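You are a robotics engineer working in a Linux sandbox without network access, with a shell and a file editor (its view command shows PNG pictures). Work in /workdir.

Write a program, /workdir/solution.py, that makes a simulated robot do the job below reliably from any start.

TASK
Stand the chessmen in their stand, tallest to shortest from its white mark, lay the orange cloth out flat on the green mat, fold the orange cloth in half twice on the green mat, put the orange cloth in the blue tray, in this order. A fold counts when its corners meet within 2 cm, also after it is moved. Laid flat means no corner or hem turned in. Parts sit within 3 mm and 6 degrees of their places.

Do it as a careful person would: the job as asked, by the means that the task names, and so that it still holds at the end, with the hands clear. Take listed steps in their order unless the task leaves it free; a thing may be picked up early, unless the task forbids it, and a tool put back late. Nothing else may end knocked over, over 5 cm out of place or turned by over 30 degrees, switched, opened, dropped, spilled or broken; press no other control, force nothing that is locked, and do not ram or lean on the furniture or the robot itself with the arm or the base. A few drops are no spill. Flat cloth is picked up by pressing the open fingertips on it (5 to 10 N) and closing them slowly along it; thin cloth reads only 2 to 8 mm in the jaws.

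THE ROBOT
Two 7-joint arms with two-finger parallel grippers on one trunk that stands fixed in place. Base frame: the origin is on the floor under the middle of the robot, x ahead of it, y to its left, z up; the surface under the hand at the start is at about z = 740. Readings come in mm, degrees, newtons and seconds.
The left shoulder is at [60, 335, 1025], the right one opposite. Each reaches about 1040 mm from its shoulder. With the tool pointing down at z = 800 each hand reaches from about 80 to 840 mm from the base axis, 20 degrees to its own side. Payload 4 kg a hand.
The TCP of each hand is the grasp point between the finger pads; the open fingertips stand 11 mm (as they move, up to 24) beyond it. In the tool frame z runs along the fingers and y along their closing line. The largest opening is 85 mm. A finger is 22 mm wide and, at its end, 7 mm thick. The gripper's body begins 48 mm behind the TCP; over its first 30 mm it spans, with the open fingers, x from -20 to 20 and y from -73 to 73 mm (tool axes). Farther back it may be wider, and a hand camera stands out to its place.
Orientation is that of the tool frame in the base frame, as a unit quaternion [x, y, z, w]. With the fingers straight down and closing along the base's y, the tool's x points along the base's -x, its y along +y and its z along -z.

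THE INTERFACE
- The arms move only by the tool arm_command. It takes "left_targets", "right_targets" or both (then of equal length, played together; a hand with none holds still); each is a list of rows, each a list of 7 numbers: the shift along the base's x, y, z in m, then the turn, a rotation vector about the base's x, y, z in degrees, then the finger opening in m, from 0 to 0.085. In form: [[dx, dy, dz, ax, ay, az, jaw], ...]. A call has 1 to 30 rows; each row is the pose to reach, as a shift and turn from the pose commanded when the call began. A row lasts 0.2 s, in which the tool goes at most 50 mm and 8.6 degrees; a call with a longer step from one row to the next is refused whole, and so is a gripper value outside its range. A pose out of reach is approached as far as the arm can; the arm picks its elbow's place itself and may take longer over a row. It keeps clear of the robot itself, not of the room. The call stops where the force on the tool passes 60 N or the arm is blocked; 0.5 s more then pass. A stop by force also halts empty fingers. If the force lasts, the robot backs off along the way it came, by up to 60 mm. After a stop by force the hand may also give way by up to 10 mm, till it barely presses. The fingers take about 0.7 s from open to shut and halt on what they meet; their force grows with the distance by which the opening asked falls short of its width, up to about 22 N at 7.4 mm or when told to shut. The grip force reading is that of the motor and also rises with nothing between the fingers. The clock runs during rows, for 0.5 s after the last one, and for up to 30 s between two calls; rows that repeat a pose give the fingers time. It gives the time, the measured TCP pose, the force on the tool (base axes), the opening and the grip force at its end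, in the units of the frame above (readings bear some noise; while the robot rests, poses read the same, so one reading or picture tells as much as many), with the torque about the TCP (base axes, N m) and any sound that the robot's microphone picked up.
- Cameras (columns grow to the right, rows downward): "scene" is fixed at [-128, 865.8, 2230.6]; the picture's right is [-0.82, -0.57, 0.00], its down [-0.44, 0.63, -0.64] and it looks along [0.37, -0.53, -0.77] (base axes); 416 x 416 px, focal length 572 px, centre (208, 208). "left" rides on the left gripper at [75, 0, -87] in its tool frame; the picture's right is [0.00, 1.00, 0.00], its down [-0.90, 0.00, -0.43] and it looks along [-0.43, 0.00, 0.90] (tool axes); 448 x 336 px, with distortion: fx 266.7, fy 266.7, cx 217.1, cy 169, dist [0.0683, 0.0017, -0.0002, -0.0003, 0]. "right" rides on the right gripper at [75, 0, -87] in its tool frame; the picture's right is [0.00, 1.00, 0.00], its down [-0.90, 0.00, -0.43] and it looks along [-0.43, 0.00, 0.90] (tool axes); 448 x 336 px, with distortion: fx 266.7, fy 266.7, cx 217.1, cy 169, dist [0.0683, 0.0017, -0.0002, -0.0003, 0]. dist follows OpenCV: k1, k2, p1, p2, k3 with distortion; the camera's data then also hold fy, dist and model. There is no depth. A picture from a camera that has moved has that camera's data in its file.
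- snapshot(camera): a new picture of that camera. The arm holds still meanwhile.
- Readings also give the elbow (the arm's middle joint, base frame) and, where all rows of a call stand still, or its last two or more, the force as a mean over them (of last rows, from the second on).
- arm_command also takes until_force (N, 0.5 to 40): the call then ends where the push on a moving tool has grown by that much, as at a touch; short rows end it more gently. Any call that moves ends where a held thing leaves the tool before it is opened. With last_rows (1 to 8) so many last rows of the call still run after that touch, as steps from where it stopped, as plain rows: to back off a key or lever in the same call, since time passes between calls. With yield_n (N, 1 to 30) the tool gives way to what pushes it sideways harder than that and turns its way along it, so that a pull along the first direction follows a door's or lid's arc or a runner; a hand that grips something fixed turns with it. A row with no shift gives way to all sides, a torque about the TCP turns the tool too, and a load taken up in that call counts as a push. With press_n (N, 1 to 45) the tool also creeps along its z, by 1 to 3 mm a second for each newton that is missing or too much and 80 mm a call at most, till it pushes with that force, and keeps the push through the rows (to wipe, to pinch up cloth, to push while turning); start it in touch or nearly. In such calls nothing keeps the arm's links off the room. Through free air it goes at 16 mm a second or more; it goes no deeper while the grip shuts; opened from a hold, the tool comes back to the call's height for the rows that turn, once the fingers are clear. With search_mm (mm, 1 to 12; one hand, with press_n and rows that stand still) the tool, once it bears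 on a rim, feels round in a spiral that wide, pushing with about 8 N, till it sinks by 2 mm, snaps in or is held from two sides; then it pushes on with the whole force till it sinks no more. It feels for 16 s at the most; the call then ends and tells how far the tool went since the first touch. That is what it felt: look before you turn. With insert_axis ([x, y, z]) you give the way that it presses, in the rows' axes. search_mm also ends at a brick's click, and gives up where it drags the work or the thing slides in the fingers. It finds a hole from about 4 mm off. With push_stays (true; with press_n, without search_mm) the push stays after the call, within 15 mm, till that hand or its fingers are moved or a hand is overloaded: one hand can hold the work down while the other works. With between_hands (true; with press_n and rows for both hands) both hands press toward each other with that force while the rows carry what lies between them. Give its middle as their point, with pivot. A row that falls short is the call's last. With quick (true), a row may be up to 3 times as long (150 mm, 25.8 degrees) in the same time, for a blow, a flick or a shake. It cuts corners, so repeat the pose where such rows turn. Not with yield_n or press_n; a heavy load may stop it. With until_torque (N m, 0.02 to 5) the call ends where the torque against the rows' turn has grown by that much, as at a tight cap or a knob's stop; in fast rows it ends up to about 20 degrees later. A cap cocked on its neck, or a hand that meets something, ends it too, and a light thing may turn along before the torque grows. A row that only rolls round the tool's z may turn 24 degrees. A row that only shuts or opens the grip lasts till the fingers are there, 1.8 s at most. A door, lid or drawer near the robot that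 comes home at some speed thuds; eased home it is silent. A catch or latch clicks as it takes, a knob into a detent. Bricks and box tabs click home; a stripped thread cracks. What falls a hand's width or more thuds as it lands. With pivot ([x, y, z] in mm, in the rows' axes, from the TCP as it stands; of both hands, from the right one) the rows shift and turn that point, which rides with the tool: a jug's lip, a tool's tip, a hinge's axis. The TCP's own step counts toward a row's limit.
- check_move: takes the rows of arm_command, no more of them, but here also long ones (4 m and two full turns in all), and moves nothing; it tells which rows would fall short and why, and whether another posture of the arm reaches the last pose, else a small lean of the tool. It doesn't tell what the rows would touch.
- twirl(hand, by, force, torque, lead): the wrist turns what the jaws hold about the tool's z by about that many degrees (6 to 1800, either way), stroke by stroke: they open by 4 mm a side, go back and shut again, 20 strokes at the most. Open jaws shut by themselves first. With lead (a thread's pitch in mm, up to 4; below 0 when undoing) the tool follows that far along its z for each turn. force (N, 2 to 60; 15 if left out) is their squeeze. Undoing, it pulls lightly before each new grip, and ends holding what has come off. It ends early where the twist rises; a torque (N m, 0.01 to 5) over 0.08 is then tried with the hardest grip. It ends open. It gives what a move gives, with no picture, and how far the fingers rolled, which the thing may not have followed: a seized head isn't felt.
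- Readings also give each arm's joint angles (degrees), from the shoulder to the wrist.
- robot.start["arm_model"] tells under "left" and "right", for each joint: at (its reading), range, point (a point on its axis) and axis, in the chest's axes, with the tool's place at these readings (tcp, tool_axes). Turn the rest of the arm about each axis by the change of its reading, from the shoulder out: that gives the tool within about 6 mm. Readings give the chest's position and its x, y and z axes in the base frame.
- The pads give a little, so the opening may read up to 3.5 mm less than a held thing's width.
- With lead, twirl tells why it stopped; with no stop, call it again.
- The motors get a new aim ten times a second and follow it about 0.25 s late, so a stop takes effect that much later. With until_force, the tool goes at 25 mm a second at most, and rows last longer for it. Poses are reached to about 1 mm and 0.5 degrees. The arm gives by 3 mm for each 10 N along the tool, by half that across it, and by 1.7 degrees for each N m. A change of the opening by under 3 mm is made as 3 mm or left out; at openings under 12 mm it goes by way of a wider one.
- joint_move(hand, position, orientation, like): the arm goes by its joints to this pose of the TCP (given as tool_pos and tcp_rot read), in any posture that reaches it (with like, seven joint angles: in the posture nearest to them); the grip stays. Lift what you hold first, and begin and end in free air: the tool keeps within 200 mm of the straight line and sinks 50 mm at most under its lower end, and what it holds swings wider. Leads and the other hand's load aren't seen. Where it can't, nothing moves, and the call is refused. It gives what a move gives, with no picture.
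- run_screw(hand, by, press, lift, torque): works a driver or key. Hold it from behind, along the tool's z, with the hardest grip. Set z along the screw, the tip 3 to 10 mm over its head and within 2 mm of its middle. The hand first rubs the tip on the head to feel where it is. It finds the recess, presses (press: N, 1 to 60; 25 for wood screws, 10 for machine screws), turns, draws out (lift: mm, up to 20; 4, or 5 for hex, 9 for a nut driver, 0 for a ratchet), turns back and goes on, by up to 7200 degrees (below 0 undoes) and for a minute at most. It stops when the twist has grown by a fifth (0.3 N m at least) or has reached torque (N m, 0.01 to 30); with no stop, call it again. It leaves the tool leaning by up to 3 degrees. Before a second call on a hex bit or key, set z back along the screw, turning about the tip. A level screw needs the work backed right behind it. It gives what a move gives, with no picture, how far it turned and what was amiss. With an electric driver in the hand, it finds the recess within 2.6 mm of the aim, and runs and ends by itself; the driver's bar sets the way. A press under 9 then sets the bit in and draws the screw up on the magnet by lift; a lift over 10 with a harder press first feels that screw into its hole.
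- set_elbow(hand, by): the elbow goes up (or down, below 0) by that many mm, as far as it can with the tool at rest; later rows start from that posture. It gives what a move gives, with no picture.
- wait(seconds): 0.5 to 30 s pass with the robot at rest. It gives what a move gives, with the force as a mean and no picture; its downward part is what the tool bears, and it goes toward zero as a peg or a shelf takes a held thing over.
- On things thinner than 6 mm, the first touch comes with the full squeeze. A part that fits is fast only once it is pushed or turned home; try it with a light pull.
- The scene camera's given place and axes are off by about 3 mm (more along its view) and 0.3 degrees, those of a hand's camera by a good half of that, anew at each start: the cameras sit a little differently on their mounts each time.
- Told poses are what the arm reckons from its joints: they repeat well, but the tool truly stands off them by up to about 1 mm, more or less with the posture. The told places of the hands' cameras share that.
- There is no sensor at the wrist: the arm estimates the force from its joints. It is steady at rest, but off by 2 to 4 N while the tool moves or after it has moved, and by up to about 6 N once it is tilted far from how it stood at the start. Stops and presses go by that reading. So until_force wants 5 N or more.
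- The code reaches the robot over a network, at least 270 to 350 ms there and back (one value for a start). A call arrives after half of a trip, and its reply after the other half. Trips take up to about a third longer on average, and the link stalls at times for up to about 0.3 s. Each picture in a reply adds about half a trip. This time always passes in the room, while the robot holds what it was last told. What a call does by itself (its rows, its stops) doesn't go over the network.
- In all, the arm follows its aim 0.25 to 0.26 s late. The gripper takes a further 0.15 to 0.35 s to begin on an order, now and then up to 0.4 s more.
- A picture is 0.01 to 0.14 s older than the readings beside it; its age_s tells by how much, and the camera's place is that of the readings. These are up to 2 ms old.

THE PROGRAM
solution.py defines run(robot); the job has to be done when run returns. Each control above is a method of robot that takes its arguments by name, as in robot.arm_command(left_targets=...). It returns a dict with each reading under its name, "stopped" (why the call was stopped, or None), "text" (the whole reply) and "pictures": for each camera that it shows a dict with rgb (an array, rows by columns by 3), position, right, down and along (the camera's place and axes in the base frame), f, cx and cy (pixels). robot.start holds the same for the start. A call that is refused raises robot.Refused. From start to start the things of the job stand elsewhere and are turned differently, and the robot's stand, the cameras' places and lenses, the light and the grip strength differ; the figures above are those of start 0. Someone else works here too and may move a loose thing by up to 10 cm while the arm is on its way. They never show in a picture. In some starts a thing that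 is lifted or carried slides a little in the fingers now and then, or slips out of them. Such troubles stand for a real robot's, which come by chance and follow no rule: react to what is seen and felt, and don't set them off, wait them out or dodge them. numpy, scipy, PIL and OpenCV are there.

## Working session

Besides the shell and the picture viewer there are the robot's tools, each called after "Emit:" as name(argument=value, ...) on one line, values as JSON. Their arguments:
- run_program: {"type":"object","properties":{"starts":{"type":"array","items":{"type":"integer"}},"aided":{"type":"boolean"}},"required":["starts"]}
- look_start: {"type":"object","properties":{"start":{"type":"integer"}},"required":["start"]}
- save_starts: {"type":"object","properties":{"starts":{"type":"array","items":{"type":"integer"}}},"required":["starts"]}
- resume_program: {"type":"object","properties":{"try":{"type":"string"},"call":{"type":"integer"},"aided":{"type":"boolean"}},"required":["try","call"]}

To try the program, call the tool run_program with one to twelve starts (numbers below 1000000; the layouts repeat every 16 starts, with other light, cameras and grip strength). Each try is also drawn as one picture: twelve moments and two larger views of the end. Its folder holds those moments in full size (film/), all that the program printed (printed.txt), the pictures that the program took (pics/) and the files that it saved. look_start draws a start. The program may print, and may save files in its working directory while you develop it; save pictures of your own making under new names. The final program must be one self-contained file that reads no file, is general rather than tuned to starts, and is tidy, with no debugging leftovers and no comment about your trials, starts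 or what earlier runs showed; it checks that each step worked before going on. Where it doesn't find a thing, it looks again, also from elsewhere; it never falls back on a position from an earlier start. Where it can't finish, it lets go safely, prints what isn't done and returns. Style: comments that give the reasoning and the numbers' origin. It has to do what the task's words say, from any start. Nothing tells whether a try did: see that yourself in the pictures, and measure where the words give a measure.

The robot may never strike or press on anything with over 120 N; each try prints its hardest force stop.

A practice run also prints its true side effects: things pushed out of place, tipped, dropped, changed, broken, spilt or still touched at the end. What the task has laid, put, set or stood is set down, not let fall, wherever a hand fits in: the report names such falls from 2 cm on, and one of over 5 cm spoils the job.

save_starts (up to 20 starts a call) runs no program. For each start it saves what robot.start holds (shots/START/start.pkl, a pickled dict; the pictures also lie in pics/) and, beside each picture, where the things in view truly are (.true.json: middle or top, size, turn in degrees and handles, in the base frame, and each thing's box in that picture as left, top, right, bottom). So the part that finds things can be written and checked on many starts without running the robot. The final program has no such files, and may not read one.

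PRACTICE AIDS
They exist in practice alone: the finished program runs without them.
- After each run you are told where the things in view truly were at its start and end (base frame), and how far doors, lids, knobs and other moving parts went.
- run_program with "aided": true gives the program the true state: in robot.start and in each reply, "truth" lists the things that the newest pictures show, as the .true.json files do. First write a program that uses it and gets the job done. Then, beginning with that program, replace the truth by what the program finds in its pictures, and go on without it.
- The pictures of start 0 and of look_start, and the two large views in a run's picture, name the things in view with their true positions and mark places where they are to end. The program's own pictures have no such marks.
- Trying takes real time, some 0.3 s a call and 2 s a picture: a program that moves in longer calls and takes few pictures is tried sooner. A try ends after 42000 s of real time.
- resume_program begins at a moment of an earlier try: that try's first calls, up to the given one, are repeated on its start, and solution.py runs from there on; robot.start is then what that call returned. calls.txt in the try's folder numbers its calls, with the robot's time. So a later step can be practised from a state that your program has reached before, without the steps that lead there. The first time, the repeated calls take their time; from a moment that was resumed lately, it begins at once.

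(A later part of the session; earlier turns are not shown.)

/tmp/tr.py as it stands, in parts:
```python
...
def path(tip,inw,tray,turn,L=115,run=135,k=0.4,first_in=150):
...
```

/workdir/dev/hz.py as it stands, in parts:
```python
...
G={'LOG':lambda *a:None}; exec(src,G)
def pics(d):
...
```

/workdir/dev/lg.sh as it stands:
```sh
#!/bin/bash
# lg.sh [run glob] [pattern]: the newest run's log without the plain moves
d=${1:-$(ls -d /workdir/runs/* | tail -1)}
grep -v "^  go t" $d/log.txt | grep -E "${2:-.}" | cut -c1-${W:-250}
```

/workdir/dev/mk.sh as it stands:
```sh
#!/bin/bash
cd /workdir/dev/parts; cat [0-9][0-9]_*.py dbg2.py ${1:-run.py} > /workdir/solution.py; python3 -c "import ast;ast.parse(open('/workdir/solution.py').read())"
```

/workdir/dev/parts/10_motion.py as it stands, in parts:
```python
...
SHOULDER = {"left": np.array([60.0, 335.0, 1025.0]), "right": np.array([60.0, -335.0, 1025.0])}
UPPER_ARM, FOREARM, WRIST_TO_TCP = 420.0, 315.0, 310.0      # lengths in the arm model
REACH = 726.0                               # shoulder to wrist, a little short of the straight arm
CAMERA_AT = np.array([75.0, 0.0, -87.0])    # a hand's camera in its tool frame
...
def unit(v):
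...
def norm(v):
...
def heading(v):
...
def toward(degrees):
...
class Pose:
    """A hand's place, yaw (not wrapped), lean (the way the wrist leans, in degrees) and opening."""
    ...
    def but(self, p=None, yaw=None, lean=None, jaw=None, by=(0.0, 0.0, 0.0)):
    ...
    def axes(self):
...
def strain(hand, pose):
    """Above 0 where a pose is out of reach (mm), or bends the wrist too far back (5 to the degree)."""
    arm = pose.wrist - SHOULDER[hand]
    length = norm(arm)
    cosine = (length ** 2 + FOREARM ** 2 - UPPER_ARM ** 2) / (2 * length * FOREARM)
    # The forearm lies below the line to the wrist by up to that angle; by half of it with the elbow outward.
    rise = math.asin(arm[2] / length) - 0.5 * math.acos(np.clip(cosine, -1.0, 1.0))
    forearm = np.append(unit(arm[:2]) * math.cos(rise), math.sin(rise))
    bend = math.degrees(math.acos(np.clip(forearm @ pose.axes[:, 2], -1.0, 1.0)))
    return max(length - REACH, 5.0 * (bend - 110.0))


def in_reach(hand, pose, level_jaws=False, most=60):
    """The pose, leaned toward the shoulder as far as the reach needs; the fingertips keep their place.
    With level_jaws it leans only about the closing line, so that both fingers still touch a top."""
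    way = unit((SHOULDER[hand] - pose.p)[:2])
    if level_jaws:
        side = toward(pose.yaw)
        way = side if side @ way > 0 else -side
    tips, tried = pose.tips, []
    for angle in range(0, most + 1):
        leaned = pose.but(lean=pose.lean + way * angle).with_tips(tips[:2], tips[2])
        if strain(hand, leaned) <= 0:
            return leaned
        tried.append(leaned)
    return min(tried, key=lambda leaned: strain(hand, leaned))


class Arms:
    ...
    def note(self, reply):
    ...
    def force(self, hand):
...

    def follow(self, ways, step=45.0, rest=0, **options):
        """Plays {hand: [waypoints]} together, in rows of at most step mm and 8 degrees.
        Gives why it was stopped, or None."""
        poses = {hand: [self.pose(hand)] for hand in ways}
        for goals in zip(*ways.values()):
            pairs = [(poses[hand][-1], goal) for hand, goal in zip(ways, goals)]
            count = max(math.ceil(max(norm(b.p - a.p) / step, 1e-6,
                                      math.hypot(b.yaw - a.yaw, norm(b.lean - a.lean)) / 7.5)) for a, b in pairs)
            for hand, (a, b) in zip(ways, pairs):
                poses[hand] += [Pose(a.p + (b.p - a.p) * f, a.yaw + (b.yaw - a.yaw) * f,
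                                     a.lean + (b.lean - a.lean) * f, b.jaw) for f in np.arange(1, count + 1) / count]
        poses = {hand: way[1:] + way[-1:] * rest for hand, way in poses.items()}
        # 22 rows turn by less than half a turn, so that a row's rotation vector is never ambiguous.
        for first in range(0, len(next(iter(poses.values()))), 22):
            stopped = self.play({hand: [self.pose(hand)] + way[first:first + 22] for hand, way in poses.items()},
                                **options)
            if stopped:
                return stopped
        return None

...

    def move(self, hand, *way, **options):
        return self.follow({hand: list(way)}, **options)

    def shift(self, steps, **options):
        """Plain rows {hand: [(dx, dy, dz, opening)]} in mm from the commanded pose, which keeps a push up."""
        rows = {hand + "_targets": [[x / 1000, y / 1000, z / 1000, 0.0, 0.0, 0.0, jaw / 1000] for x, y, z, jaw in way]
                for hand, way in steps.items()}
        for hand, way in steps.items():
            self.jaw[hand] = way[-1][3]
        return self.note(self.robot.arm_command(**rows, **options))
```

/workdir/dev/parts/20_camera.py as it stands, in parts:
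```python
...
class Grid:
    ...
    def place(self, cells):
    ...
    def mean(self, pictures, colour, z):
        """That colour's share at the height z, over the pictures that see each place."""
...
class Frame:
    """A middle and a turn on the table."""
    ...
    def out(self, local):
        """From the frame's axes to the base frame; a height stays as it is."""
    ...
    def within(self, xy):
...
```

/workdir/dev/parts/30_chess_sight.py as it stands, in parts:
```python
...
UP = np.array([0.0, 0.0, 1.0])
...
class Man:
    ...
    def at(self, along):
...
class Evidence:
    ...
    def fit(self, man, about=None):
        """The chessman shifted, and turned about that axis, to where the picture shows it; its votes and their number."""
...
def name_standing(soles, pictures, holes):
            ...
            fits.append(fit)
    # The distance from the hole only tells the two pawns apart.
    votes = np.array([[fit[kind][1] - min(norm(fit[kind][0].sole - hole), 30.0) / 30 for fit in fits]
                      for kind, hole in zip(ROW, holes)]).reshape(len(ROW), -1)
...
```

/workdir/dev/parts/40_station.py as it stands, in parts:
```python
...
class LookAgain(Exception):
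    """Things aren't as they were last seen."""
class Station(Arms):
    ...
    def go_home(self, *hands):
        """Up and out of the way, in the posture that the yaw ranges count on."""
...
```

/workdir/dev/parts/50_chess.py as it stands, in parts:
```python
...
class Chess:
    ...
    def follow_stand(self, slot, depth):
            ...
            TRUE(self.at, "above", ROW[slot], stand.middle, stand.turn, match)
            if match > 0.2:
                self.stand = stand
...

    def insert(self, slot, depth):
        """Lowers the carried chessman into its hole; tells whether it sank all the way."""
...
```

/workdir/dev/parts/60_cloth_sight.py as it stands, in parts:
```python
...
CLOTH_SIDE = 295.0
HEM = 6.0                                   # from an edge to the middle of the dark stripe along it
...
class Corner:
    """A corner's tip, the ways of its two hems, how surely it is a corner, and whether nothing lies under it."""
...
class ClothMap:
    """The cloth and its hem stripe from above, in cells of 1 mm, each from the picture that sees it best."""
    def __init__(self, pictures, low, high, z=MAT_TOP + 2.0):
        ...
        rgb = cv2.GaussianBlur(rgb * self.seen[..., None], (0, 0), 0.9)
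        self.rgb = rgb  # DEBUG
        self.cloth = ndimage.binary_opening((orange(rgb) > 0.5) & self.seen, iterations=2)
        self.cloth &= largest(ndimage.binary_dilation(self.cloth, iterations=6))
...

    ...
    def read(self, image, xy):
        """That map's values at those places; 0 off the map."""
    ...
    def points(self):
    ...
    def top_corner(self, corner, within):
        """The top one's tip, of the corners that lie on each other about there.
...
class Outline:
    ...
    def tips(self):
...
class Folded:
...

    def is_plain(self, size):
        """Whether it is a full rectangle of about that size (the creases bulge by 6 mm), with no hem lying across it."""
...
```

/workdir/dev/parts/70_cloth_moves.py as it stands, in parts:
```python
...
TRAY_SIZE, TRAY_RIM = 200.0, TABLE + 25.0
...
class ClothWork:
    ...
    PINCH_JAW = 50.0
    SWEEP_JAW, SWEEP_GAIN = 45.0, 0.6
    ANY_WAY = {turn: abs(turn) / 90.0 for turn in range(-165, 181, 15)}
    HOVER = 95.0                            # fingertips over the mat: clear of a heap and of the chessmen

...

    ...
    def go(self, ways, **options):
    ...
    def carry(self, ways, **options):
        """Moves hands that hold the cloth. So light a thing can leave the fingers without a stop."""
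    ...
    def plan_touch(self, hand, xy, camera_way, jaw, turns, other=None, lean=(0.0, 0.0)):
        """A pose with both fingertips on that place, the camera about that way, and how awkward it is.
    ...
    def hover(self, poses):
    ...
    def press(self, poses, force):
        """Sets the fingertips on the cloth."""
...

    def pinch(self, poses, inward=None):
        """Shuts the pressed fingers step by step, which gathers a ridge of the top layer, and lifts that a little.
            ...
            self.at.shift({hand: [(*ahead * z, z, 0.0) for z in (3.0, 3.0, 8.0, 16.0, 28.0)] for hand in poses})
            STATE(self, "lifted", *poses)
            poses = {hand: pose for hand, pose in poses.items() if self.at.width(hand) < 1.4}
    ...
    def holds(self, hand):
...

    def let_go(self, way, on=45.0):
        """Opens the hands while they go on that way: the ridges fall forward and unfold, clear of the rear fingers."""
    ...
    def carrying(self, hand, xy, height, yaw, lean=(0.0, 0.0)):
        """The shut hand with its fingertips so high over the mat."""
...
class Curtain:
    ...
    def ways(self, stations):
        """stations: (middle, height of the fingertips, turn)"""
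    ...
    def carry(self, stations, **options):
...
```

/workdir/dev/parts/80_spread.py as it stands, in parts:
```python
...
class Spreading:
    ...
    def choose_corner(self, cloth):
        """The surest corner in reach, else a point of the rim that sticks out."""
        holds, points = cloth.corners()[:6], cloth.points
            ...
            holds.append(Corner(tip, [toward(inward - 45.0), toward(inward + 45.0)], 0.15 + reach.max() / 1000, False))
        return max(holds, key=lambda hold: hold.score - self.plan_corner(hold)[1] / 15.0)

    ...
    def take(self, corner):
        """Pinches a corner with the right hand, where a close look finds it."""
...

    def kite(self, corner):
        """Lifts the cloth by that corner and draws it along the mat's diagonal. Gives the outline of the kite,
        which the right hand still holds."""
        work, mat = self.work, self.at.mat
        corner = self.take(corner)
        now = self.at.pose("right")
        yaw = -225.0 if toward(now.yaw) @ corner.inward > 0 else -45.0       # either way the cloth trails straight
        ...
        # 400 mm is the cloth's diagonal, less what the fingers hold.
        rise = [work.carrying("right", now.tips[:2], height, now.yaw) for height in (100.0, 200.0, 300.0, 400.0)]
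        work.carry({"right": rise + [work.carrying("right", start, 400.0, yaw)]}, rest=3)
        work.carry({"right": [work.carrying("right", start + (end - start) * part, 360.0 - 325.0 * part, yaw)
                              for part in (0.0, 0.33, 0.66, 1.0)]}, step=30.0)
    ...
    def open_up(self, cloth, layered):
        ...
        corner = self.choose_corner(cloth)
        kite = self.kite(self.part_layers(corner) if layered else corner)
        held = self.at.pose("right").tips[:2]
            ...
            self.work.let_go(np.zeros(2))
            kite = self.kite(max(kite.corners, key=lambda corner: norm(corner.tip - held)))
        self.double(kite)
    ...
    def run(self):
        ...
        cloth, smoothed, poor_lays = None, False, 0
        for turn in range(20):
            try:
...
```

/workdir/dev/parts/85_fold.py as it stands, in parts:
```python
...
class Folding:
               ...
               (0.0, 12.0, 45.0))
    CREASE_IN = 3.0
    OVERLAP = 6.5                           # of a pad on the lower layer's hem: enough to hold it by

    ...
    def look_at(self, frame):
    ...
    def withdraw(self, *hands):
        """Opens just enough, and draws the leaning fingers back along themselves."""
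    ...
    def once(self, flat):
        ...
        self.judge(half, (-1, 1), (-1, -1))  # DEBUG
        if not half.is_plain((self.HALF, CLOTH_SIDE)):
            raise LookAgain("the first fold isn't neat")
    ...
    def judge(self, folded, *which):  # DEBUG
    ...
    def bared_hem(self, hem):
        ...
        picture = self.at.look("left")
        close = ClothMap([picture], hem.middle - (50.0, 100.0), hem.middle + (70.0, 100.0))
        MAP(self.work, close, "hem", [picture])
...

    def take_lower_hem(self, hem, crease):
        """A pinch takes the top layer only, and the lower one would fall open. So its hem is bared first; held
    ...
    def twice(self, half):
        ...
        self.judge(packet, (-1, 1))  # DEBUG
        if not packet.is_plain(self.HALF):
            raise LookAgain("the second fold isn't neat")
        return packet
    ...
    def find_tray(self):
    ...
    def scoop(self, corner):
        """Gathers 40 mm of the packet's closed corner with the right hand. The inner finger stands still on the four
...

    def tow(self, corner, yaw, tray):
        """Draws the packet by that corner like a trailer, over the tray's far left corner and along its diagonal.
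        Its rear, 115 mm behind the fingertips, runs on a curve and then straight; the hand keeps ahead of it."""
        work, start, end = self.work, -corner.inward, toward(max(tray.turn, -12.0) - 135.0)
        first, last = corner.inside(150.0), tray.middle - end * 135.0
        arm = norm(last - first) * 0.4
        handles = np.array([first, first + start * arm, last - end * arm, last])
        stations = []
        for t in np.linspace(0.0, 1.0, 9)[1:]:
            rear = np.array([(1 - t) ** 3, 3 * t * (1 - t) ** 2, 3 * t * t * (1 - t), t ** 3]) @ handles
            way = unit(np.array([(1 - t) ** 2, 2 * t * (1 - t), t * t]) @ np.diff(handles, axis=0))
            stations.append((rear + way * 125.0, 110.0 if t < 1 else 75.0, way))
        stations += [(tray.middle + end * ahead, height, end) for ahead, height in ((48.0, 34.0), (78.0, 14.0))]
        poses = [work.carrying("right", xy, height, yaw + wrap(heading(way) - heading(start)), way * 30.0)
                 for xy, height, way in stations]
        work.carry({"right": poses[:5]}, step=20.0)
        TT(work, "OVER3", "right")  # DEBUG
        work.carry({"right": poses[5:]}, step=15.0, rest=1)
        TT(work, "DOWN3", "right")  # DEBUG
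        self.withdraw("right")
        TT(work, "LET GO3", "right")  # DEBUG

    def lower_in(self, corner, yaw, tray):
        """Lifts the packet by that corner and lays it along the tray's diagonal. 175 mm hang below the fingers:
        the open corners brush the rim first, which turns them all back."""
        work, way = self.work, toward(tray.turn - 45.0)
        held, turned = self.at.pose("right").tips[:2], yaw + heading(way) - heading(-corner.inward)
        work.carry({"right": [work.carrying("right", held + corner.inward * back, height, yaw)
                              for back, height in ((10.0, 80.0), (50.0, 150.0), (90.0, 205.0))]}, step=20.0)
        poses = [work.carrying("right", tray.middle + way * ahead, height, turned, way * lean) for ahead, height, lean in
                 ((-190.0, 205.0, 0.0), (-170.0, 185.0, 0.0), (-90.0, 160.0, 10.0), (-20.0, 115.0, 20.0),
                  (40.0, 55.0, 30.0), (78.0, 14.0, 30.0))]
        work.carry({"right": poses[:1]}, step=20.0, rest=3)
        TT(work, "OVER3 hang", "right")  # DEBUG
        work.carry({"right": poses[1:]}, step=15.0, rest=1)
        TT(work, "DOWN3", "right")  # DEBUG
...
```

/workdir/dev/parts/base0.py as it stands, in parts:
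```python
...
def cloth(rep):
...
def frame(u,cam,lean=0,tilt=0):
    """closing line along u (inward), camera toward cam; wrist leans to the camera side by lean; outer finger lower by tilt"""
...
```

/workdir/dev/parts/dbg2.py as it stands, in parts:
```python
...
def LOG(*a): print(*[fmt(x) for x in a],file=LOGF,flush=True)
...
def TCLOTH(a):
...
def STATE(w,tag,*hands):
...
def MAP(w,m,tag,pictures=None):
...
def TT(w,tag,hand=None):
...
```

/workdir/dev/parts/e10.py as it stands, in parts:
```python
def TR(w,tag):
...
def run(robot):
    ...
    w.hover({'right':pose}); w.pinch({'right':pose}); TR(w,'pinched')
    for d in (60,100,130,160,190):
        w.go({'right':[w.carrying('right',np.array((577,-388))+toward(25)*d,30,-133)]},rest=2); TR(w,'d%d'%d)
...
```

```bash
cd /workdir && bash dev/lg.sh | cut -c1-220
```

```text
setup [462.00 -80.00] [425. -435.] -8.00 829
start [382.6 -199.8 1040. ] [2.1 0.3 0.5] 85.10 [[[425.00 -435.00 752.00] -98.00 0]] [[[540 -345 741] [588 -419 755] [703 -331 770] [669 -264 748]] top 811.00 max 174.89 pairs 88.20]
  press t26 r [578 -389 764] y-133 l1 F [-0.4 -2.1 7.3] w50.7
  pinch t34 r [578 -388 768] y-133 l0 F [0.9 -0.1 7.1] w3.0
  lifted t36 r [577 -388 793] y-133 l0 F [0.9 0.3 -0.4] w3.0
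pinched [577. -387.7 793.1] [0.9 0.3 -0.4] 3.00 [[[425.00 -435.00 752.00] -98.00 0]] [[[540 -345 741] [588 -423 752] [700 -334 770] [671 -263 745]] top 808.00 max 180.25 pairs 91.59]
d60 [630.6 -362.4 797.8] [-1.3 -0.7 2.5] 3.00 [[[439.00 -434.00 752.00] -102.00 0]] [[[547 -348 741] [622 -393 752] [718 -329 764] [671 -266 744]] top 807.00 max 172.05 pairs 87.46]
d100 [668.1 -345.9 797.4] [0.1 -1.8 0.7] 3.00 [[[476.00 -421.00 752.00] -108.00 0]] [[[598 -351 741] [648 -372 757] [750 -322 763] [706 -257 742]] top 809.00 max 154.74 pairs 78.49]
d130 [694. -333.4 798.1] [-0.3 -1.6 1.1] 3.00 [[[500.00 -410.00 752.00] -109.00 0]] [[[626 -343 741] [672 -360 756] [776 -316 762] [737 -247 741]] top 809.00 max 152.41 pairs 79.26]
d160 [722.3 -320.6 798. ] [-0.5 -0.1 0.7] 3.00 [[[529.00 -397.00 752.00] -109.00 0]] [[[657 -330 741] [697 -346 756] [803 -310 761] [771 -237 741]] top 809.00 max 147.36 pairs 79.71]
d190 [749.2 -307.7 797.9] [-2. -0.9 0. ] 3.00 [[[554.00 -386.00 752.00] -108.00 0]] [[[682 -320 741] [719 -331 758] [827 -305 759] [800 -228 742]] top 810.00 max 149.63 pairs 81.60]
h100 [712.7 -324.9 867.4] [1.2 0.1 -0.1] 3.00 [[[554.00 -386.00 752.00] -108.00 0]] [[[706 -323 741] [706 -316 775] [825 -310 748] [805 -226 741]] top 862.00 max 138.60 pairs 86.35]
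h200 [713.6 -324.5 968.7] [0.8 -0.9 0.6] 3.00 [[[554.00 -386.00 752.00] -108.00 0]] [[[701 -316 844] [695 -307 885] [745 -298 741] [798 -263 741]] top 963.00 max 112.00 pairs 63.51]
h300 [711.2 -324.1 1068.1] [1. -0.5 -0.1] 3.00 [[[554.00 -386.00 752.00] -108.00 0]] [[[703 -317 944] [694 -305 986] [719 -341 795] [769 -292 798]] top 1063.00 max 76.12 pairs 70.01]
h400 [706.9 -324.8 1169. ] [1.1 -0.3 1.3] 3.00 [] [[[707 -314 1045] [698 -305 1090] [720 -345 901] [768 -298 904]] top 1166.00 max 70.35 pairs 63.06]
```

```bash
cd /workdir && python3 - <<'E'
s=open('dev/parts/e10.py').read()
s=s[:s.index('    for d in (60')]+'''    pin=w.carrying('left',w.tray.middle,0.0,90.0); LOG(pin.p,pin.lean,pin.yaw)
    w.hover({'left':pin}); w.press({'left':pin},15.0); TR(w,'pinned')
    for h in (60,100,140,180,250,400):
        w.go({'right':[w.carrying('right',np.array((577,-388)),h,-133)]},rest=2); TR(w,'h%d'%h); LOG(at.force('left'))
    at.go_home('left'); TR(w,'home')
'''
open('dev/parts/e10.py','w').write(s)
E
bash dev/mk.sh e10.py
```

```text
(no output)
```

Emit:
run_program(starts=[13], aided=true)

```text
start 13: the program ran to its end; ended at 68 s after 33 calls; force stops 0; side effects: polishing cloth is still touched; picture: runs/091_start13/film.png
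truly, at the start (base frame, mm): walnut display stand middle [526.0, 282.0, 750.0], turned -90.0 degrees; brass king middle [452.0, 253.0, 780.0], turned -95.0 degrees; brass queen middle [369.0, 173.0, 775.0], turned -166.0 degrees; brass bishop middle [319.0, 184.0, 770.0], turned 99.0 degrees; brass rook middle [377.0, 296.0, 765.0], turned 82.0 degrees; brass pawn middle [384.0, 125.0, 761.0], turned -10.0 degrees; brass pawn middle [346.0, 224.0, 761.0], turned -69.0 degrees; orange cloth middle [657.0, -364.0, 759.0], its own corners [[540.0, -345.0, 741.0], [588.0, -419.0, 755.0], [703.0, -331.0, 770.0], [669.0, -264.0, 748.0]], 26% lying open; green mat top [462.0, -80.0, 744.0], turned 90.0 degrees; blue tray top [425.0, -435.0, 744.0], turned 82.0 degrees; blue tray middle [425.0, -435.0, 752.0], turned -98.0 degrees; chessmen leaflet middle [736.0, 220.0, 873.0], turned -90.0 degrees
truly, at the end (base frame, mm): walnut display stand middle [526.0, 282.0, 750.0], turned -90.0 degrees; brass king middle [452.0, 253.0, 780.0], turned -95.0 degrees; brass queen middle [369.0, 173.0, 775.0], turned -166.0 degrees; brass bishop middle [319.0, 184.0, 770.0], turned 99.0 degrees; brass rook middle [377.0, 296.0, 765.0], turned 82.0 degrees; brass pawn middle [384.0, 125.0, 761.0], turned -10.0 degrees; brass pawn middle [346.0, 224.0, 761.0], turned -69.0 degrees; orange cloth middle [606.0, -363.0, 1044.0], its own corners [[566.0, -377.0, 1038.0], [551.0, -319.0, 1059.0], [609.0, -394.0, 891.0], [606.0, -358.0, 913.0]], 14% lying open; green mat top [462.0, -80.0, 744.0], turned 90.0 degrees; blue tray top [428.0, -439.0, 744.0], turned 84.0 degrees
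```

```bash
cd /workdir && bash dev/lg.sh | cut -c1-220
```

```text
setup [462.00 -80.00] [425. -435.] -8.00 829
start [382.1 -200.6 1039.6] [1.8 0.6 0.4] 85.10 [[[425.00 -435.00 752.00] -98.00 0]] [[[540 -345 741] [588 -419 755] [703 -331 770] [669 -264 748]] top 811.00 max 174.89 pairs 88.20]
  press t26 r [578 -389 764] y-133 l0 F [-0.4 -2. 7.7] w50.3
  pinch t34 r [579 -389 768] y-133 l0 F [1.3 -0.5 6.4] w4.8
  lifted t36 r [577 -388 793] y-133 l0 F [1.5 0.3 -0.2] w3.3
pinched [576.9 -388.5 792.6] [1.5 0.3 -0.2] 3.30 [[[425.00 -435.00 752.00] -98.00 0]] [[[540 -345 741] [579 -413 759] [701 -333 769] [670 -263 744]] top 807.00 max 175.45 pairs 78.39]
[421. -426.6 769.8] [-9.9 20.8] 90.00
  press t45 l [425 -432 770] y90 l24 F [-0.5 2.2 9.5] w0.0
pinned [576.7 -388.2 792.3] [0.1 -1. 1. ] 3.30 [[[428.00 -439.00 752.00] -96.00 0]] [[[540 -345 741] [578 -413 759] [701 -333 769] [670 -263 744]] top 807.00 max 175.97 pairs 77.90]
h60 [577.2 -388. 828. ] [0.5 0. -0.7] 3.30 [[[428.00 -439.00 752.00] -96.00 0]] [[[540 -345 741] [566 -399 741] [696 -333 771] [675 -263 744]] top 822.00 max 174.29 pairs 73.08]
[-0.5 2.1 9.6]
h100 [576.8 -387.6 867.9] [0.2 0.7 0.4] 3.30 [[[428.00 -439.00 752.00] -96.00 0]] [[[568 -379 741] [560 -323 748] [684 -357 741] [695 -254 741]] top 860.00 max 178.20 pairs 103.59]
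[-0.6 2.2 9.6]
h140 [576.8 -388.1 908.3] [-0.6 0.4 0.2] 3.30 [[[428.00 -439.00 752.00] -96.00 0]] [[[565 -382 778] [558 -334 783] [681 -349 741] [705 -252 742]] top 900.00 max 191.05 pairs 99.92]
[-0.6 2.2 9.5]
h180 [577.2 -388.1 947.5] [-0.2 -0.1 0.6] 3.30 [[[428.00 -439.00 752.00] -96.00 0]] [[[564 -381 818] [551 -329 831] [679 -330 741] [666 -284 741]] top 939.00 max 140.76 pairs 53.60]
[-0.6 2.1 9.5]
h250 [576.9 -388.1 1017.8] [-0.3 -0.1 0.2] 3.30 [[[428.00 -439.00 752.00] -96.00 0]] [[[559 -377 888] [546 -318 910] [603 -401 741] [593 -359 759]] top 1010.00 max 100.69 pairs 60.42]
[-0.6 2.2 9.6]
h400 [573.7 -387.3 1168. ] [0.9 0.5 -0.4] 3.30 [[[428.00 -439.00 752.00] -96.00 0]] [[[565 -376 1038] [550 -317 1060] [608 -393 890] [605 -357 913]] top 1162.00 max 95.60 pairs 60.88]
[-0.5 2.2 9.5]
home [573.9 -387.7 1168.2] [0.6 -0.4 1.9] 3.30 [] [[[566 -377 1038] [551 -319 1060] [609 -393 891] [606 -358 913]] top 1162.00 max 94.02 pairs 59.91]
```

```bash
cd /workdir && cat dev/hz.py; ls runs/08[3-7]*/map_*_hem.pkl | wc -l
```

```text
import sys,glob,pickle,cv2,numpy as np
sys.path.insert(0,'dev')
src=''.join(open(f).read() for f in sorted(glob.glob('dev/parts/[0-9][0-9]_*.py')))
G={'LOG':lambda *a:None}; exec(src,G)
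def pics(d):
    out=[]
    for p in d['pics']:
        q=G['Picture'].__new__(G['Picture']); q.__dict__.update(p); q.rgb=np.float32(q.rgb); q.free=np.float32(q.free); q.soft=cv2.GaussianBlur(q.rgb,(0,0),0.7); out.append(q)
    return out
if __name__=='__main__':
    ims=[]
    for f in sys.argv[2:]:
        d=pickle.load(open(f,'rb')); p=pics(d)[0]
        a=np.clip(255*(p.rgb/200.)**0.8,0,255).astype(np.uint8)[...,::-1][40:260,100:340].copy(); a=cv2.resize(a,None,fx=1.25,fy=1.25)
        cv2.putText(a,f[5:-4].replace('start','').replace('map_',''),(3,14),0,0.45,(0,255,255),1); ims.append(a)
    c=int(sys.argv[1]); ims+=[ims[0]*0]*(-len(ims)%c)
    cv2.imwrite('dev/v.png',np.vstack([np.hstack(ims[i:i+c]) for i in range(0,len(ims),c)]))
18
```

```bash
cd /workdir && cat > dev/hm.py <<'E'
import sys; sys.path.insert(0,'dev')
from hz import *
globals().update({k:v for k,v in G.items() if not k.startswith('__')})
ims=[]
for f in sys.argv[1:]:
    d=pickle.load(open(f,'rb')); P=pics(d); low=np.array(d['low'])
    close=ClothMap(P,low,low+(140,200)); hem=Frame(low+(50,100),0.0)
    depth, aside = np.moveaxis(hem.within(close.grid.xy), -1, 0)
    a=np.clip(close.rgb*1.2,0,255).astype(np.uint8); a[close.stripe>0.4]=(0,255,255)
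    edges,bare=[],[]
    for side in (-1,1):
        strip=(abs(aside-side*25)<6)&(depth<75)
        e=np.percentile(depth[strip&close.cloth],1.0)-3 if (strip&close.cloth).any() else 0
        beyond=depth[strip&(close.stripe>0.4)]-e-HEM
        beyond=beyond[beyond>5]
        edges.append(e); bare.append(np.percentile(beyond,20) if len(beyond)>=10 else 0)
    a=cv2.resize(a[20:,40:160][...,::-1],None,fx=1.8,fy=1.8)
    cv2.putText(a,f[9:-8].replace('start','').replace('map_',''),(3,14),0,0.45,(0,255,255),1)
    cv2.putText(a,'%.0f %.0f | %.0f %.0f'%(*edges,*bare),(3,30),0,0.45,(255,255,255),1); ims.append(a)
c=6; ims+=[ims[0]*0]*(-len(ims)%c)
cv2.imwrite('dev/v.png',np.vstack([np.hstack(ims[i:i+c]) for i in range(0,len(ims),c)]))
E
python3 dev/hm.py runs/08[3-7]*/map_*_hem.pkl
```

```text
Traceback (most recent call last):
  File "/workdir/dev/hm.py", line 21, in <module>
    cv2.imwrite('dev/v.png',np.vstack([np.hstack(ims[i:i+c]) for i in range(0,len(ims),c)]))
                                       ~~~~~~~~~^^^^^^^^^^^^
ValueError: all the input array dimensions except for the concatenation axis must match exactly, but along dimension 0, the array at index 0 has size 216 and the array at index 4 has size 218
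```

View /workdir/dev/v.png

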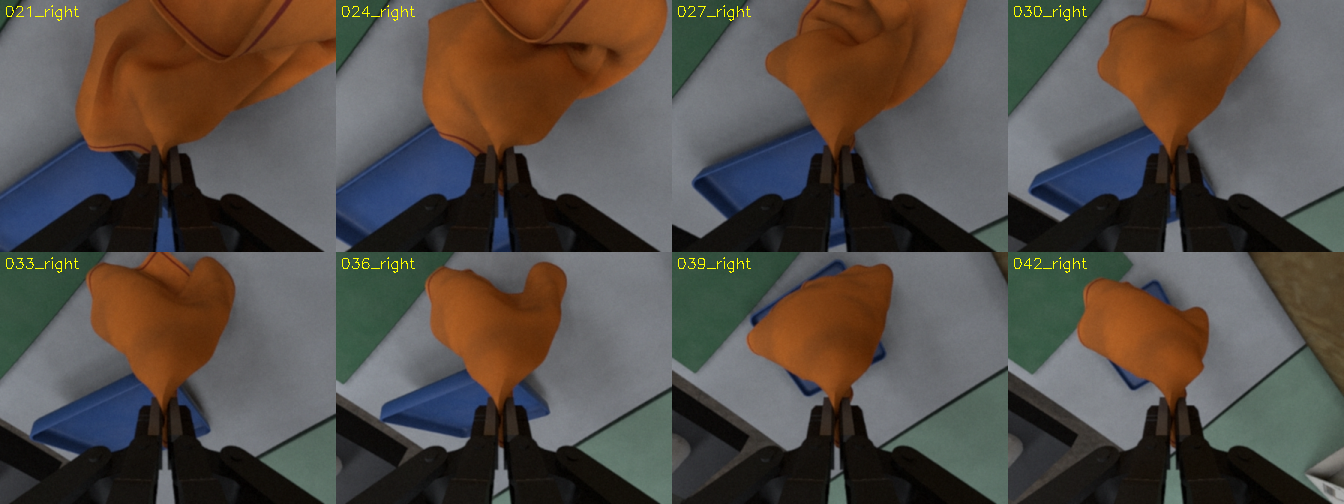

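```bash
cd /workdir && sed -i 's/a\[20:,40:160\]/a[20:138,40:160]/' dev/hm.py && python3 dev/hm.py runs/08[3-7]*/map_*_hem.pkl
```

```text
(no output)
```

View /workdir/dev/v.png

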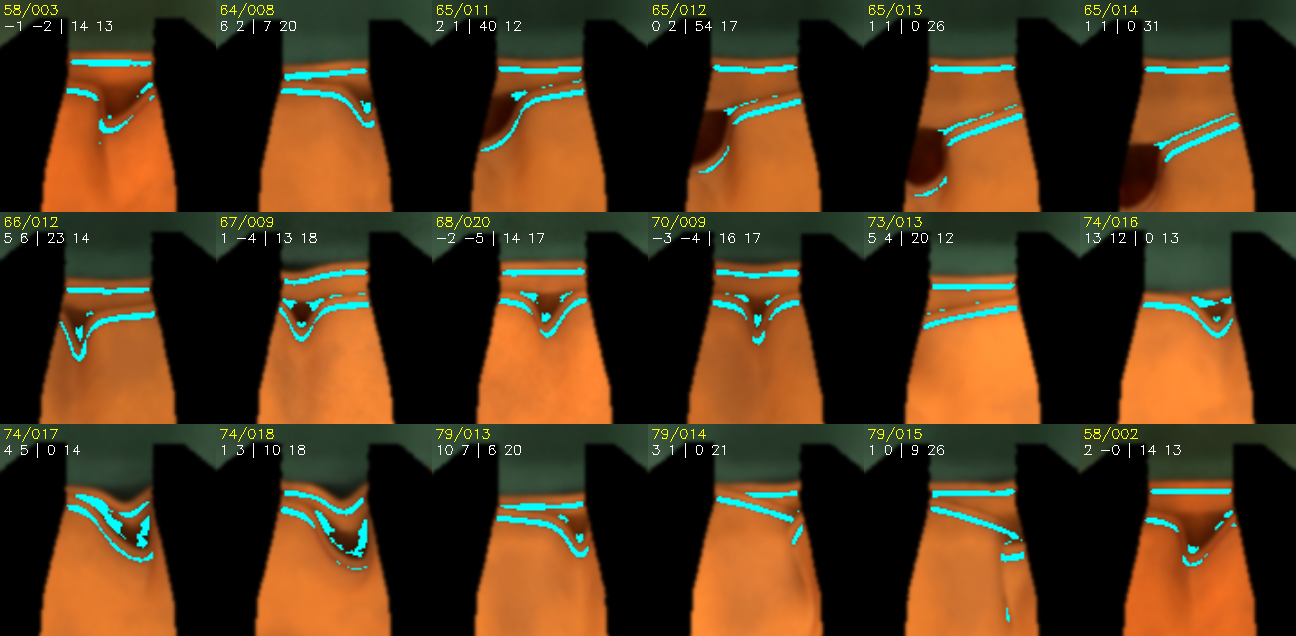

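```bash
cd /workdir && grep -H "JUDGE" runs/08[5-7]*/log.txt | cut -c6-260 | sed 's/log.txt:JUDGE//' | awk '{print}' | sed -E 's/\[\[\[.*\]\] top/ top/' ; ls runs/08[5-7]*/map_*_stack.pkl | wc -l
```

```text
085_start58/ [506.5 59.2] [505.5 59. ] [147.7 296.5] -0.72  top 757.00 max 296.01 pairs 1.41]
085_start58/ [505.9 -234.7] [505.4 -234.9] [147.7 296.5] -0.72  top 757.00 max 296.01 pairs 1.41]
085_start58/ [493.3 23.7] [495.5 22.6] [148.5 154.8] 2.99  top 761.00 max 10.00 pairs 6.08 [[-1 6 1] [0 10 3] [2 9 5] [0 0 0]]]
085_start58/ [581.5 -284.8] [576.5 -285. ] [148.5 152.1] 15.20  top 783.00 max 9.06 pairs 4.12 [[6 -1 3] [9 -1 7] [4 -1 7] [0 0 0]]]
086_start64/ [400.7 64.2] [401.9 64.5] [149.6 302.5] -0.24  top 751.00 max 297.01 pairs 3.00]
086_start64/ [399.2 -237. ] [399.8 -237.4] [149.6 302.5] -0.24  top 751.00 max 297.01 pairs 3.00]
086_start64/ [389.9 18.3] [390.8 13. ] [149.5 160.5] 5.66  top 761.00 max 9.00 pairs 5.00 [[1 5 1] [0 9 2] [0 5 4] [0 0 0]]]
086_start64/ [410.4 -331.1] [403.9 -350.6] [160.4 173.1] 8.88  top 786.00 max 36.40 pairs 13.60 [[0 0 0] [5 2 1] [-6 -19 4] [-17 -27 0]]]
086_start65/ [455.4 8.9] [455.4 9.4] [147. 296.] 0.00  top 756.00 max 294.01 pairs 2.24]
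086_start65/ [452.8 -285.4] [452.7 -285.2] [147. 296.] 0.00  top 756.00 max 294.01 pairs 2.24]
086_start66/ [404.4 161.9] [403. 163.] [147.6 301.5] -0.20  top 751.00 max 297.00 pairs 3.16]
086_start66/ [404.1 -136. ] [403.4 -138.4] [147.6 301.5] -0.20  top 751.00 max 297.00 pairs 3.16]
086_start66/ [396.2 83.6] [400.1 78.8] [151.8 159.8] 6.08  top 763.00 max 16.28 pairs 7.62 [[0 0 0] [6 9 10] [3 16 1] [3 6 0]]]
086_start66/ [334.1 -315.9] [354.4 -298.1] [172. 163.2] 12.53  top 779.00 max 62.63 pairs 31.02]
086_start67/ [357. 208.4] [358.4 210. ] [149.2 298. ] 0.46  top 751.00 max 295.00 pairs 0.00]
086_start67/ [358.2 -87. ] [358.6 -87.7] [149.2 298. ] 0.46  top 751.00 max 295.00 pairs 0.00]
086_start67/ [344. 129.] [350.2 128.6] [162.5 158.4] 5.29  top 768.00 max 19.70 pairs 8.00 [[-13 7 15] [-18 8 4] [0 8 1] [0 0 0]]]
086_start68/ [399.8 112.5] [399.6 111.9] [149.8 305.2] 0.49  top 758.00 max 300.01 pairs 7.28]
086_start68/ [402.2 -189.8] [401.4 -186.9] [149.8 305.2] 0.49  top 758.00 max 300.01 pairs 7.28]
086_start70/ [506.4 106.7] [505. 109.3] [148.2 293. ] -0.54  top 756.00 max 297.02 pairs 4.12]
086_start70/ [502.6 -183.7] [503.8 -183.4] [148.2 293. ] -0.54  top 756.00 max 297.02 pairs 4.12]
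086_start70/ [501. 66.2] [512.8 67.4] [154. 152.] -0.00  top 768.00 max 13.04 pairs 7.28 [[1 3 12] [-12 4 4] [-5 6 2] [0 0 0]]]
086_start70/ [477.6 -333.5] [485.4 -353.4] [159.2 151.1] -7.51  top 784.00 max 24.04 pairs 14.56 [[0 0 0] [3 21 3] [-8 19 6] [-14 4 9]]]
086_start73/ [403.7 206.3] [405.2 203.7] [148. 296.] 0.00  top 754.00 max 299.00 pairs 6.00]
086_start73/ [404.2 -88.8] [404.3 -89.8] [148. 296.] 0.00  top 754.00 max 299.00 pairs 6.00]
086_start73/ [396.1 137.3] [409.2 134.9] [150.1 157.5] 4.14  top 772.00 max 19.21 pairs 16.40 [[-1 18 2] [12 15 4] [0 0 0] [10 13 1]]]
086_start73/ [361.2 -202.2] [375.7 -214. ] [187.7 170.1] 8.13  top 779.00 max 96.77 pairs 88.57]
086_start74/ [504.7 60.8] [506.3 62.4] [150. 296.3] -0.72  top 751.00 max 299.00 pairs 8.06]
086_start74/ [504.5 -233.6] [505.3 -234.3] [150. 296.3] -0.72  top 751.00 max 299.00 pairs 8.06]
086_start74/ [511.9 21.8] [520.2 19.7] [151.6 155.3] 3.04  top 771.00 max 14.42 pairs 8.25 [[-8 12 3] [-8 2 4] [-1 8 4] [0 0 0]]]
086_start79/ [455.2 13.3] [454.6 13. ] [147. 297.5] -0.33  top 753.00 max 300.00 pairs 3.16]
086_start79/ [453.2 -282.3] [452.1 -282.3] [147. 297.5] -0.33  top 753.00 max 300.00 pairs 3.16]
086_start79/ [450.1 -33.5] [450.8 -33.7] [151.8 151.5] 4.55  top 764.00 max 16.12 pairs 14.32 [[-13 8 6] [-14 8 2] [-13 6 1] [0 0 0]]]
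086_start79/ [428.3 -395.9] [433.9 -400.1] [156.9 160.1] -3.81  top 768.00 max 25.55 pairs 15.62 [[-3 -10 6] [0 0 0] [-10 -6 4] [-13 -22 0]]]
087_start58/ [488. 19.1] [489.2 17.7] [151.6 154. ] 4.48  top 763.00 max 14.32 pairs 6.08 [[-1 6 1] [3 14 1] [4 12 4] [0 0 0]]]
28
```

```bash
cd /workdir && python3 - <<'E'
import re
def sub(f,a,b,n=1):
    s=open('dev/parts/'+f).read(); assert s.count(a)>=1,(f,a); open('dev/parts/'+f,'w').write(s.replace(a,b) if n==0 else s.replace(a,b,n))
def cut(f,a,b,new):
    s=open('dev/parts/'+f).read(); i=s.index(a); j=s.index(b,i) if b else len(s); open('dev/parts/'+f,'w').write(s[:i]+new+s[j:])
# motion
sub('10_motion.py','REACH = 726.0                               # shoulder to wrist, a little short of the straight arm',
 'NEAREST, REACH = 258.0, 726.0               # shoulder to wrist, a little short of the elbow\'s two ends')
sub('10_motion.py','return max(length - REACH, 5.0 * (bend - 110.0))','return max(length - REACH, NEAREST - length, 5.0 * (bend - 110.0))')
sub('10_motion.py','''    """The pose, leaned toward the shoulder as far as the reach needs; the fingertips keep their place.
    With level_jaws it leans only about the closing line, so that both fingers still touch a top."""
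    way = unit((SHOULDER[hand] - pose.p)[:2])
''','''    """The pose, leaned toward the shoulder (or away, if too near) as the reach needs; the fingertips keep their place.
    With level_jaws it leans only about the closing line, so that both fingers still touch a top."""
    way = unit((SHOULDER[hand] - pose.p)[:2]) * (1.0 if norm(pose.wrist - SHOULDER[hand]) > NEAREST else -1.0)
''')
cut('10_motion.py','    def follow(self','    def move(self','''    def spaced(self, ways, step, turn):
        """{hand: [poses]} from where the hands are through those waypoints, at most step mm and turn degrees apart."""
        poses = {hand: [self.pose(hand)] for hand in ways}
        for goals in zip(*ways.values()):
            pairs = [(poses[hand][-1], goal) for hand, goal in zip(ways, goals)]
            count = max(math.ceil(max(norm(b.p - a.p) / step, 1e-6,
                                      math.hypot(b.yaw - a.yaw, norm(b.lean - a.lean)) / turn)) for a, b in pairs)
            for hand, (a, b) in zip(ways, pairs):
                poses[hand] += [Pose(a.p + (b.p - a.p) * f, a.yaw + (b.yaw - a.yaw) * f,
                                     a.lean + (b.lean - a.lean) * f, b.jaw) for f in np.arange(1, count + 1) / count]
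        return poses

    def follow(self, ways, step=45.0, rest=0, **options):
        """Plays {hand: [waypoints]} together, and rests for some rows. Gives why it was stopped, or None."""
        poses = self.spaced({hand: way + way[-1:] * rest for hand, way in ways.items()}, step, 7.5)
        # 22 rows turn by less than half a turn, so that a row's rotation vector is never ambiguous.
        for first in range(1, len(next(iter(poses.values()))), 22):
            # A hand that has fallen short in the call before gets extra rows.
            stopped = self.play(self.spaced({hand: way[first:first + 22] for hand, way in poses.items()}, 49.0, 8.4),
                                **options)
            if stopped:
                return stopped
        return None

    def play(self, ways, **options):
        """One call, a row to each pose after the first, which stands for the pose that is commanded now."""
        return self.command({hand: [[*pose.p - way[0].p,
                                     *Rotation.from_matrix(pose.axes @ way[0].axes.T).as_rotvec(degrees=True), pose.jaw]
                                    for pose in way[1:]] for hand, way in ways.items()}, **options)

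''')
cut('10_motion.py','        rows = {hand + "_targets": [[x / 1000',None,'''        return self.command({hand: [[x, y, z, 0.0, 0.0, 0.0, jaw] for x, y, z, jaw in way]
                             for hand, way in steps.items()}, **options)

    def command(self, rows, **options):
        """Sends {hand: rows in mm and degrees}. A refusal counts as a stop."""
        targets = {hand + "_targets": (np.array(way) / (1000, 1000, 1000, 1, 1, 1, 1000)).tolist()
                   for hand, way in rows.items()}
        try:
            reply = self.robot.arm_command(**targets, **options)
        except self.robot.Refused as error:
            LOG("REFUSED", error)
            return str(error)
        self.jaw.update({hand: way[-1][-1] for hand, way in rows.items()})
        return self.note(reply)
''')
# chess
sub('50_chess.py','if match > 0.2:','if match > 0.12:')
sub('30_chess_sight.py','''    # The distance from the hole only tells the two pawns apart.
    votes = np.array([[fit[kind][1] - min(norm(fit[kind][0].sole - hole), 30.0) / 30 for fit in fits]''',
'''    # Standing in a hole counts a little for that hole's kind: it tells the two pawns apart, and makes up for the
    # king's thin cross. The queen's own outline outweighs it four times.
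    votes = np.array([[fit[kind][1] - 2.0 * min(norm(fit[kind][0].sole - hole), 30.0) for fit in fits]''')
# cloth sight
sub('60_cloth_sight.py','        self.rgb = rgb  # DEBUG\n','        self.rgb = rgb\n')
sub('60_cloth_sight.py','''    def is_plain(self, size):''','''    def gap(self, x, y):
        """How far the top layer's corner that way lies from the outermost of the corners under it."""
        corner = self.corner(x, y)
        return norm(self.cloth.top_corner(corner, 40.0) - corner.tip)

    def lies_on(self, colour):
        """Whether that colour shows all round it."""
        away = ndimage.distance_transform_edt(~self.cloth.cloth)
        LOG("lies on", (colour(self.cloth.rgb[(away > 4.0) & (away < 7.0)]) > 0.3).mean())
        return (colour(self.cloth.rgb[(away > 4.0) & (away < 7.0)]) > 0.3).mean() > 0.85

    def is_plain(self, size):''')
# cloth moves
sub('70_cloth_moves.py','    SWEEP_JAW, SWEEP_GAIN = 45.0, 0.6\n','')
cut('70_cloth_moves.py','    def pinch(self','            STATE(self, "lifted"','''    def pinch(self, poses):
        """Shuts the pressed fingers step by step, which gathers a ridge of the top layer, and lifts that a little.
        The last step is long, as the jaws reopen for one under 12 mm. Quite flat cloth may not buckle the first time,
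        and a single layer (1 mm) in the jaws is a mere tip, which won't bear the cloth."""
        for _ in range(3):
            self.press(poses, 7.0)
            self.at.shift({hand: [(0, 0, 0, jaw) for jaw in (40.0, 28.0, 14.0, 0.0, 0.0, 0.0)] for hand in poses},
                          press_n=7.0)
            STATE(self, "pinch", *poses)
            self.at.shift({hand: [(0, 0, z, 0.0) for z in (3.0, 3.0, 8.0, 16.0, 28.0)] for hand in poses})
''')
sub('70_cloth_moves.py','''    def let_go(self, way''','''    def steady_tray(self, cloth):
        """Holds the tray down with the left hand where the cloth touches its rim: a hem that is caught under
        so light a thing would take it along."""
        if self.tray is None or not 60.0 < abs(self.tray.within(cloth.points)).max(axis=1).min() < TRAY_SIZE / 2 + 15.0:
            return
        pose, cost = self.plan_touch("left", self.tray.middle, toward(-90.0), 14.0, self.ANY_WAY)
        LOG("steady tray", pose.lean, cost)
        if cost < 15.0:
            self.hover({"left": pose})
            self.press({"left": pose.but(by=UP * 4.0)}, 10.0)          # its floor is 4 mm thick

    def let_go(self, way''')
# spreading
sub('80_spread.py','''    def kite(self, corner):
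        """Lifts the cloth by that corner and draws it along the mat's diagonal. Gives the outline of the kite,
        which the right hand still holds."""
        work, mat = self.work, self.at.mat
        corner = self.take(corner)
''','''    def kite(self, cloth, corner):
        """Lifts the cloth by that corner and draws it along the mat's diagonal. Gives the outline of the kite,
        which the right hand still holds."""
        work, mat = self.work, self.at.mat
        corner = self.take(corner)
        work.steady_tray(cloth)
''')
sub('80_spread.py','''        rise = [work.carrying("right", now.tips[:2], height, now.yaw) for height in (100.0, 200.0, 300.0, 400.0)]
        work.carry({"right": rise + [work.carrying("right", start, 400.0, yaw)]}, rest=3)
''','''        work.carry({"right": [work.carrying("right", now.tips[:2], height, now.yaw) for height in (100, 200, 300, 400)]})
        self.at.go_home("left")
        work.carry({"right": [work.carrying("right", start, 400.0, yaw)]}, rest=3)
''')
sub('80_spread.py','kite = self.kite(self.part_layers','kite = self.kite(cloth, self.part_layers')
sub('80_spread.py','kite = self.kite(max(kite.corners','kite = self.kite(kite.cloth, max(kite.corners')
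sub('80_spread.py','for turn in range(20):','for turn in range(30):')
sub('80_spread.py','''        """The surest corner in reach, else a point of the rim that sticks out."""''','''        """The surest corner in reach, else a point of the rim that sticks out, else the middle (in the tray)."""''')
sub('80_spread.py','''        return max(holds, key=lambda hold''','''        holds.append(Corner(points.mean(axis=0) + (self.INSET, 0.0), [toward(135.0), toward(225.0)], 0.0, False))
        return max(holds, key=lambda hold''')
# folding
cut('85_fold.py','        close = ClothMap([picture], hem.middle','    def take_lower_hem','''        close = ClothMap([picture], hem.middle - (50.0, 100.0), hem.middle + (110.0, 100.0))
        MAP(self.work, close, "hem", [picture])
        depth, aside = np.moveaxis(hem.within(close.grid.xy), -1, 0)
        edges, bare = [], []
        for side in (-1, 1):
            strip = close.cloth & (abs(aside - side * 25.0) < 6.0)
            if not strip.any():
                raise LookAgain("the hem isn't where it was")
            edges.append(np.percentile(depth[strip], 1.0) - 3.0)        # the map trims it by 3 mm
            # The top layer's stripe is the second one; nearer than 5 mm it merges with the first.
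            apart = depth[strip & (close.stripe > 0.4)] - edges[-1] - HEM
            bare.append(np.percentile(apart[apart > 5.0], 20.0) if (apart > 5.0).sum() >= 10 else 0.0)
        LOG("BARED", edges, bare)
        return Frame(hem.out((np.mean(edges), 0.0)), hem.turn), min(bare)

''')
sub('85_fold.py','if not half.is_plain((self.HALF, CLOTH_SIDE)):','if not half.is_plain((self.HALF, CLOTH_SIDE)) or max(half.gap(-1, 1), half.gap(-1, -1)) > self.GAP:')
sub('85_fold.py','if not packet.is_plain(self.HALF):\n            raise LookAgain("the second','if not packet.is_plain(self.HALF) or packet.gap(-1, 1) > self.GAP:\n            raise LookAgain("the second')
sub('85_fold.py','    CREASE_IN = 3.0\n','    GAP = 16.0                              # between corners in a picture: the task\'s 20 mm, less what that may miss\n    CREASE_IN = 3.0\n')
cut('85_fold.py','    def tow(self',None,'''    def tow(self, corner, yaw, tray):
        """Draws the packet by that corner like a trailer: to a place before the tray's far left corner, round on
        the spot, and in along the tray's diagonal. Its weight rests 115 mm behind the fingertips."""
        work, start, end = self.work, heading(-corner.inward), max(tray.turn, -12.0) - 135.0
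        stage = tray.middle - toward(end) * 260.0
        turns = np.linspace(heading(stage - corner.inside(140.0)), end - 12.0, 9)       # it lags by 12 degrees
        stations = [(stage + toward(turn) * 115.0, 45.0, turn, 15.0) for turn in turns]
        stations += [(tray.middle + toward(end) * ahead, height, end, lean)
                     for ahead, height, lean in ((-80.0, 50.0, 20.0), (0.0, 50.0, 25.0), (48.0, 34.0, 30.0),
                                                 (78.0, 14.0, 30.0))]
        poses = [work.carrying("right", xy, height, yaw + turn - start, toward(turn) * lean)
                 for xy, height, turn, lean in stations]
        work.carry({"right": poses[:1]}, step=20.0)
        TT(work, "STAGE3", "right")  # DEBUG
        work.carry({"right": poses[1:10]}, step=15.0)
        TT(work, "OVER3", "right")  # DEBUG
        c = TCLOTH(self.at)  # DEBUG
        if c: LOG("HEADING", end, heading(self.at.pose("right").tips[:2] - np.array(c["own_corners"])[:, :2].mean(axis=0)))  # DEBUG
        work.carry({"right": poses[10:]}, step=15.0, rest=1)
        TT(work, "DOWN3", "right")  # DEBUG
        self.withdraw("right")
        TT(work, "LET GO3", "right")  # DEBUG

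    def pack(self, packet):
        """All four layers meet at the closed corner: drawn from there, they keep their places on each other."""
        tray, corner = self.find_tray(), packet.corner(1, -1)
        LOG("tray", tray.middle, tray.turn)
        self.tow(corner, self.scoop(corner), tray)
        packet = self.look_at(tray)
        self.judge(packet, (1, 1))  # DEBUG
        inside = tray.within(packet.cloth.points)  # DEBUG
        LOG("IN TRAY", inside.min(axis=0), inside.max(axis=0), packet.frame.turn - tray.turn)
        if not (packet.lies_on(blue) and packet.is_plain(self.HALF) and packet.gap(1, 1) <= self.GAP):
            raise LookAgain("the cloth doesn't lie folded in the tray")
''')
E
cat dev/sm.py; bash dev/mk.sh run.py; python3 dev/undef.py
```

```text
import sys,re
# sm.py rundirs : the folding's key lines, short
for d in sys.argv[1:]:
    L=open(d+'/log.txt').read().split('\n'); print('==',d)
    k=[i for i,l in enumerate(L) if l.startswith('FLAT')]
    for l in L[k[0] if k else 0:]:
        m=re.match(r'(UP|DOWN3|DOWN|LET GO3|LET GO|BACK|PINCHED H|PINCHED C|PINCHED3|OVER3 hang|OVER3) c(\d+) (\S+) (\S+) (.*)',l)
        if m:
            t=m.group(1); r=m.group(5); mx=re.search(r'top (\S+) max (\S+) pairs ([\d.]+)(.*)\]$',r)
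            if t in('UP','DOWN','DOWN3') or not mx: continue
            print('  ',t,'w',m.group(3),m.group(4),'top',mx.group(1)[:3],'max',mx.group(2),'pairs',mx.group(3),mx.group(4) if float(mx.group(2))<60 else r[:r.index(' top')] if t in('LET GO','BACK') else '')
        elif re.match(r'(BARED|IN TRAY|FOLD FAILED|FAILED|MISSED|FLAT|plain)',l) or (l.startswith('    >') and k): print('  ',l[:150])
```

```bash
cd /workdir && sed -i 's/49.0, 8.4)/49.0, 8.0)/' dev/parts/10_motion.py && sed -i 's/^LIMIT,ONCE=.*/LIMIT,ONCE=1700,False/' dev/parts/run.py && sed -i 's/(BARED|IN TRAY/(HEADING|lies on|REFUSED|BARED|IN TRAY/; s/|OVER3 hang|OVER3)/|STAGE3|OVER3)/' dev/sm.py && bash dev/mk.sh run.py
```

```text
(no output)
```

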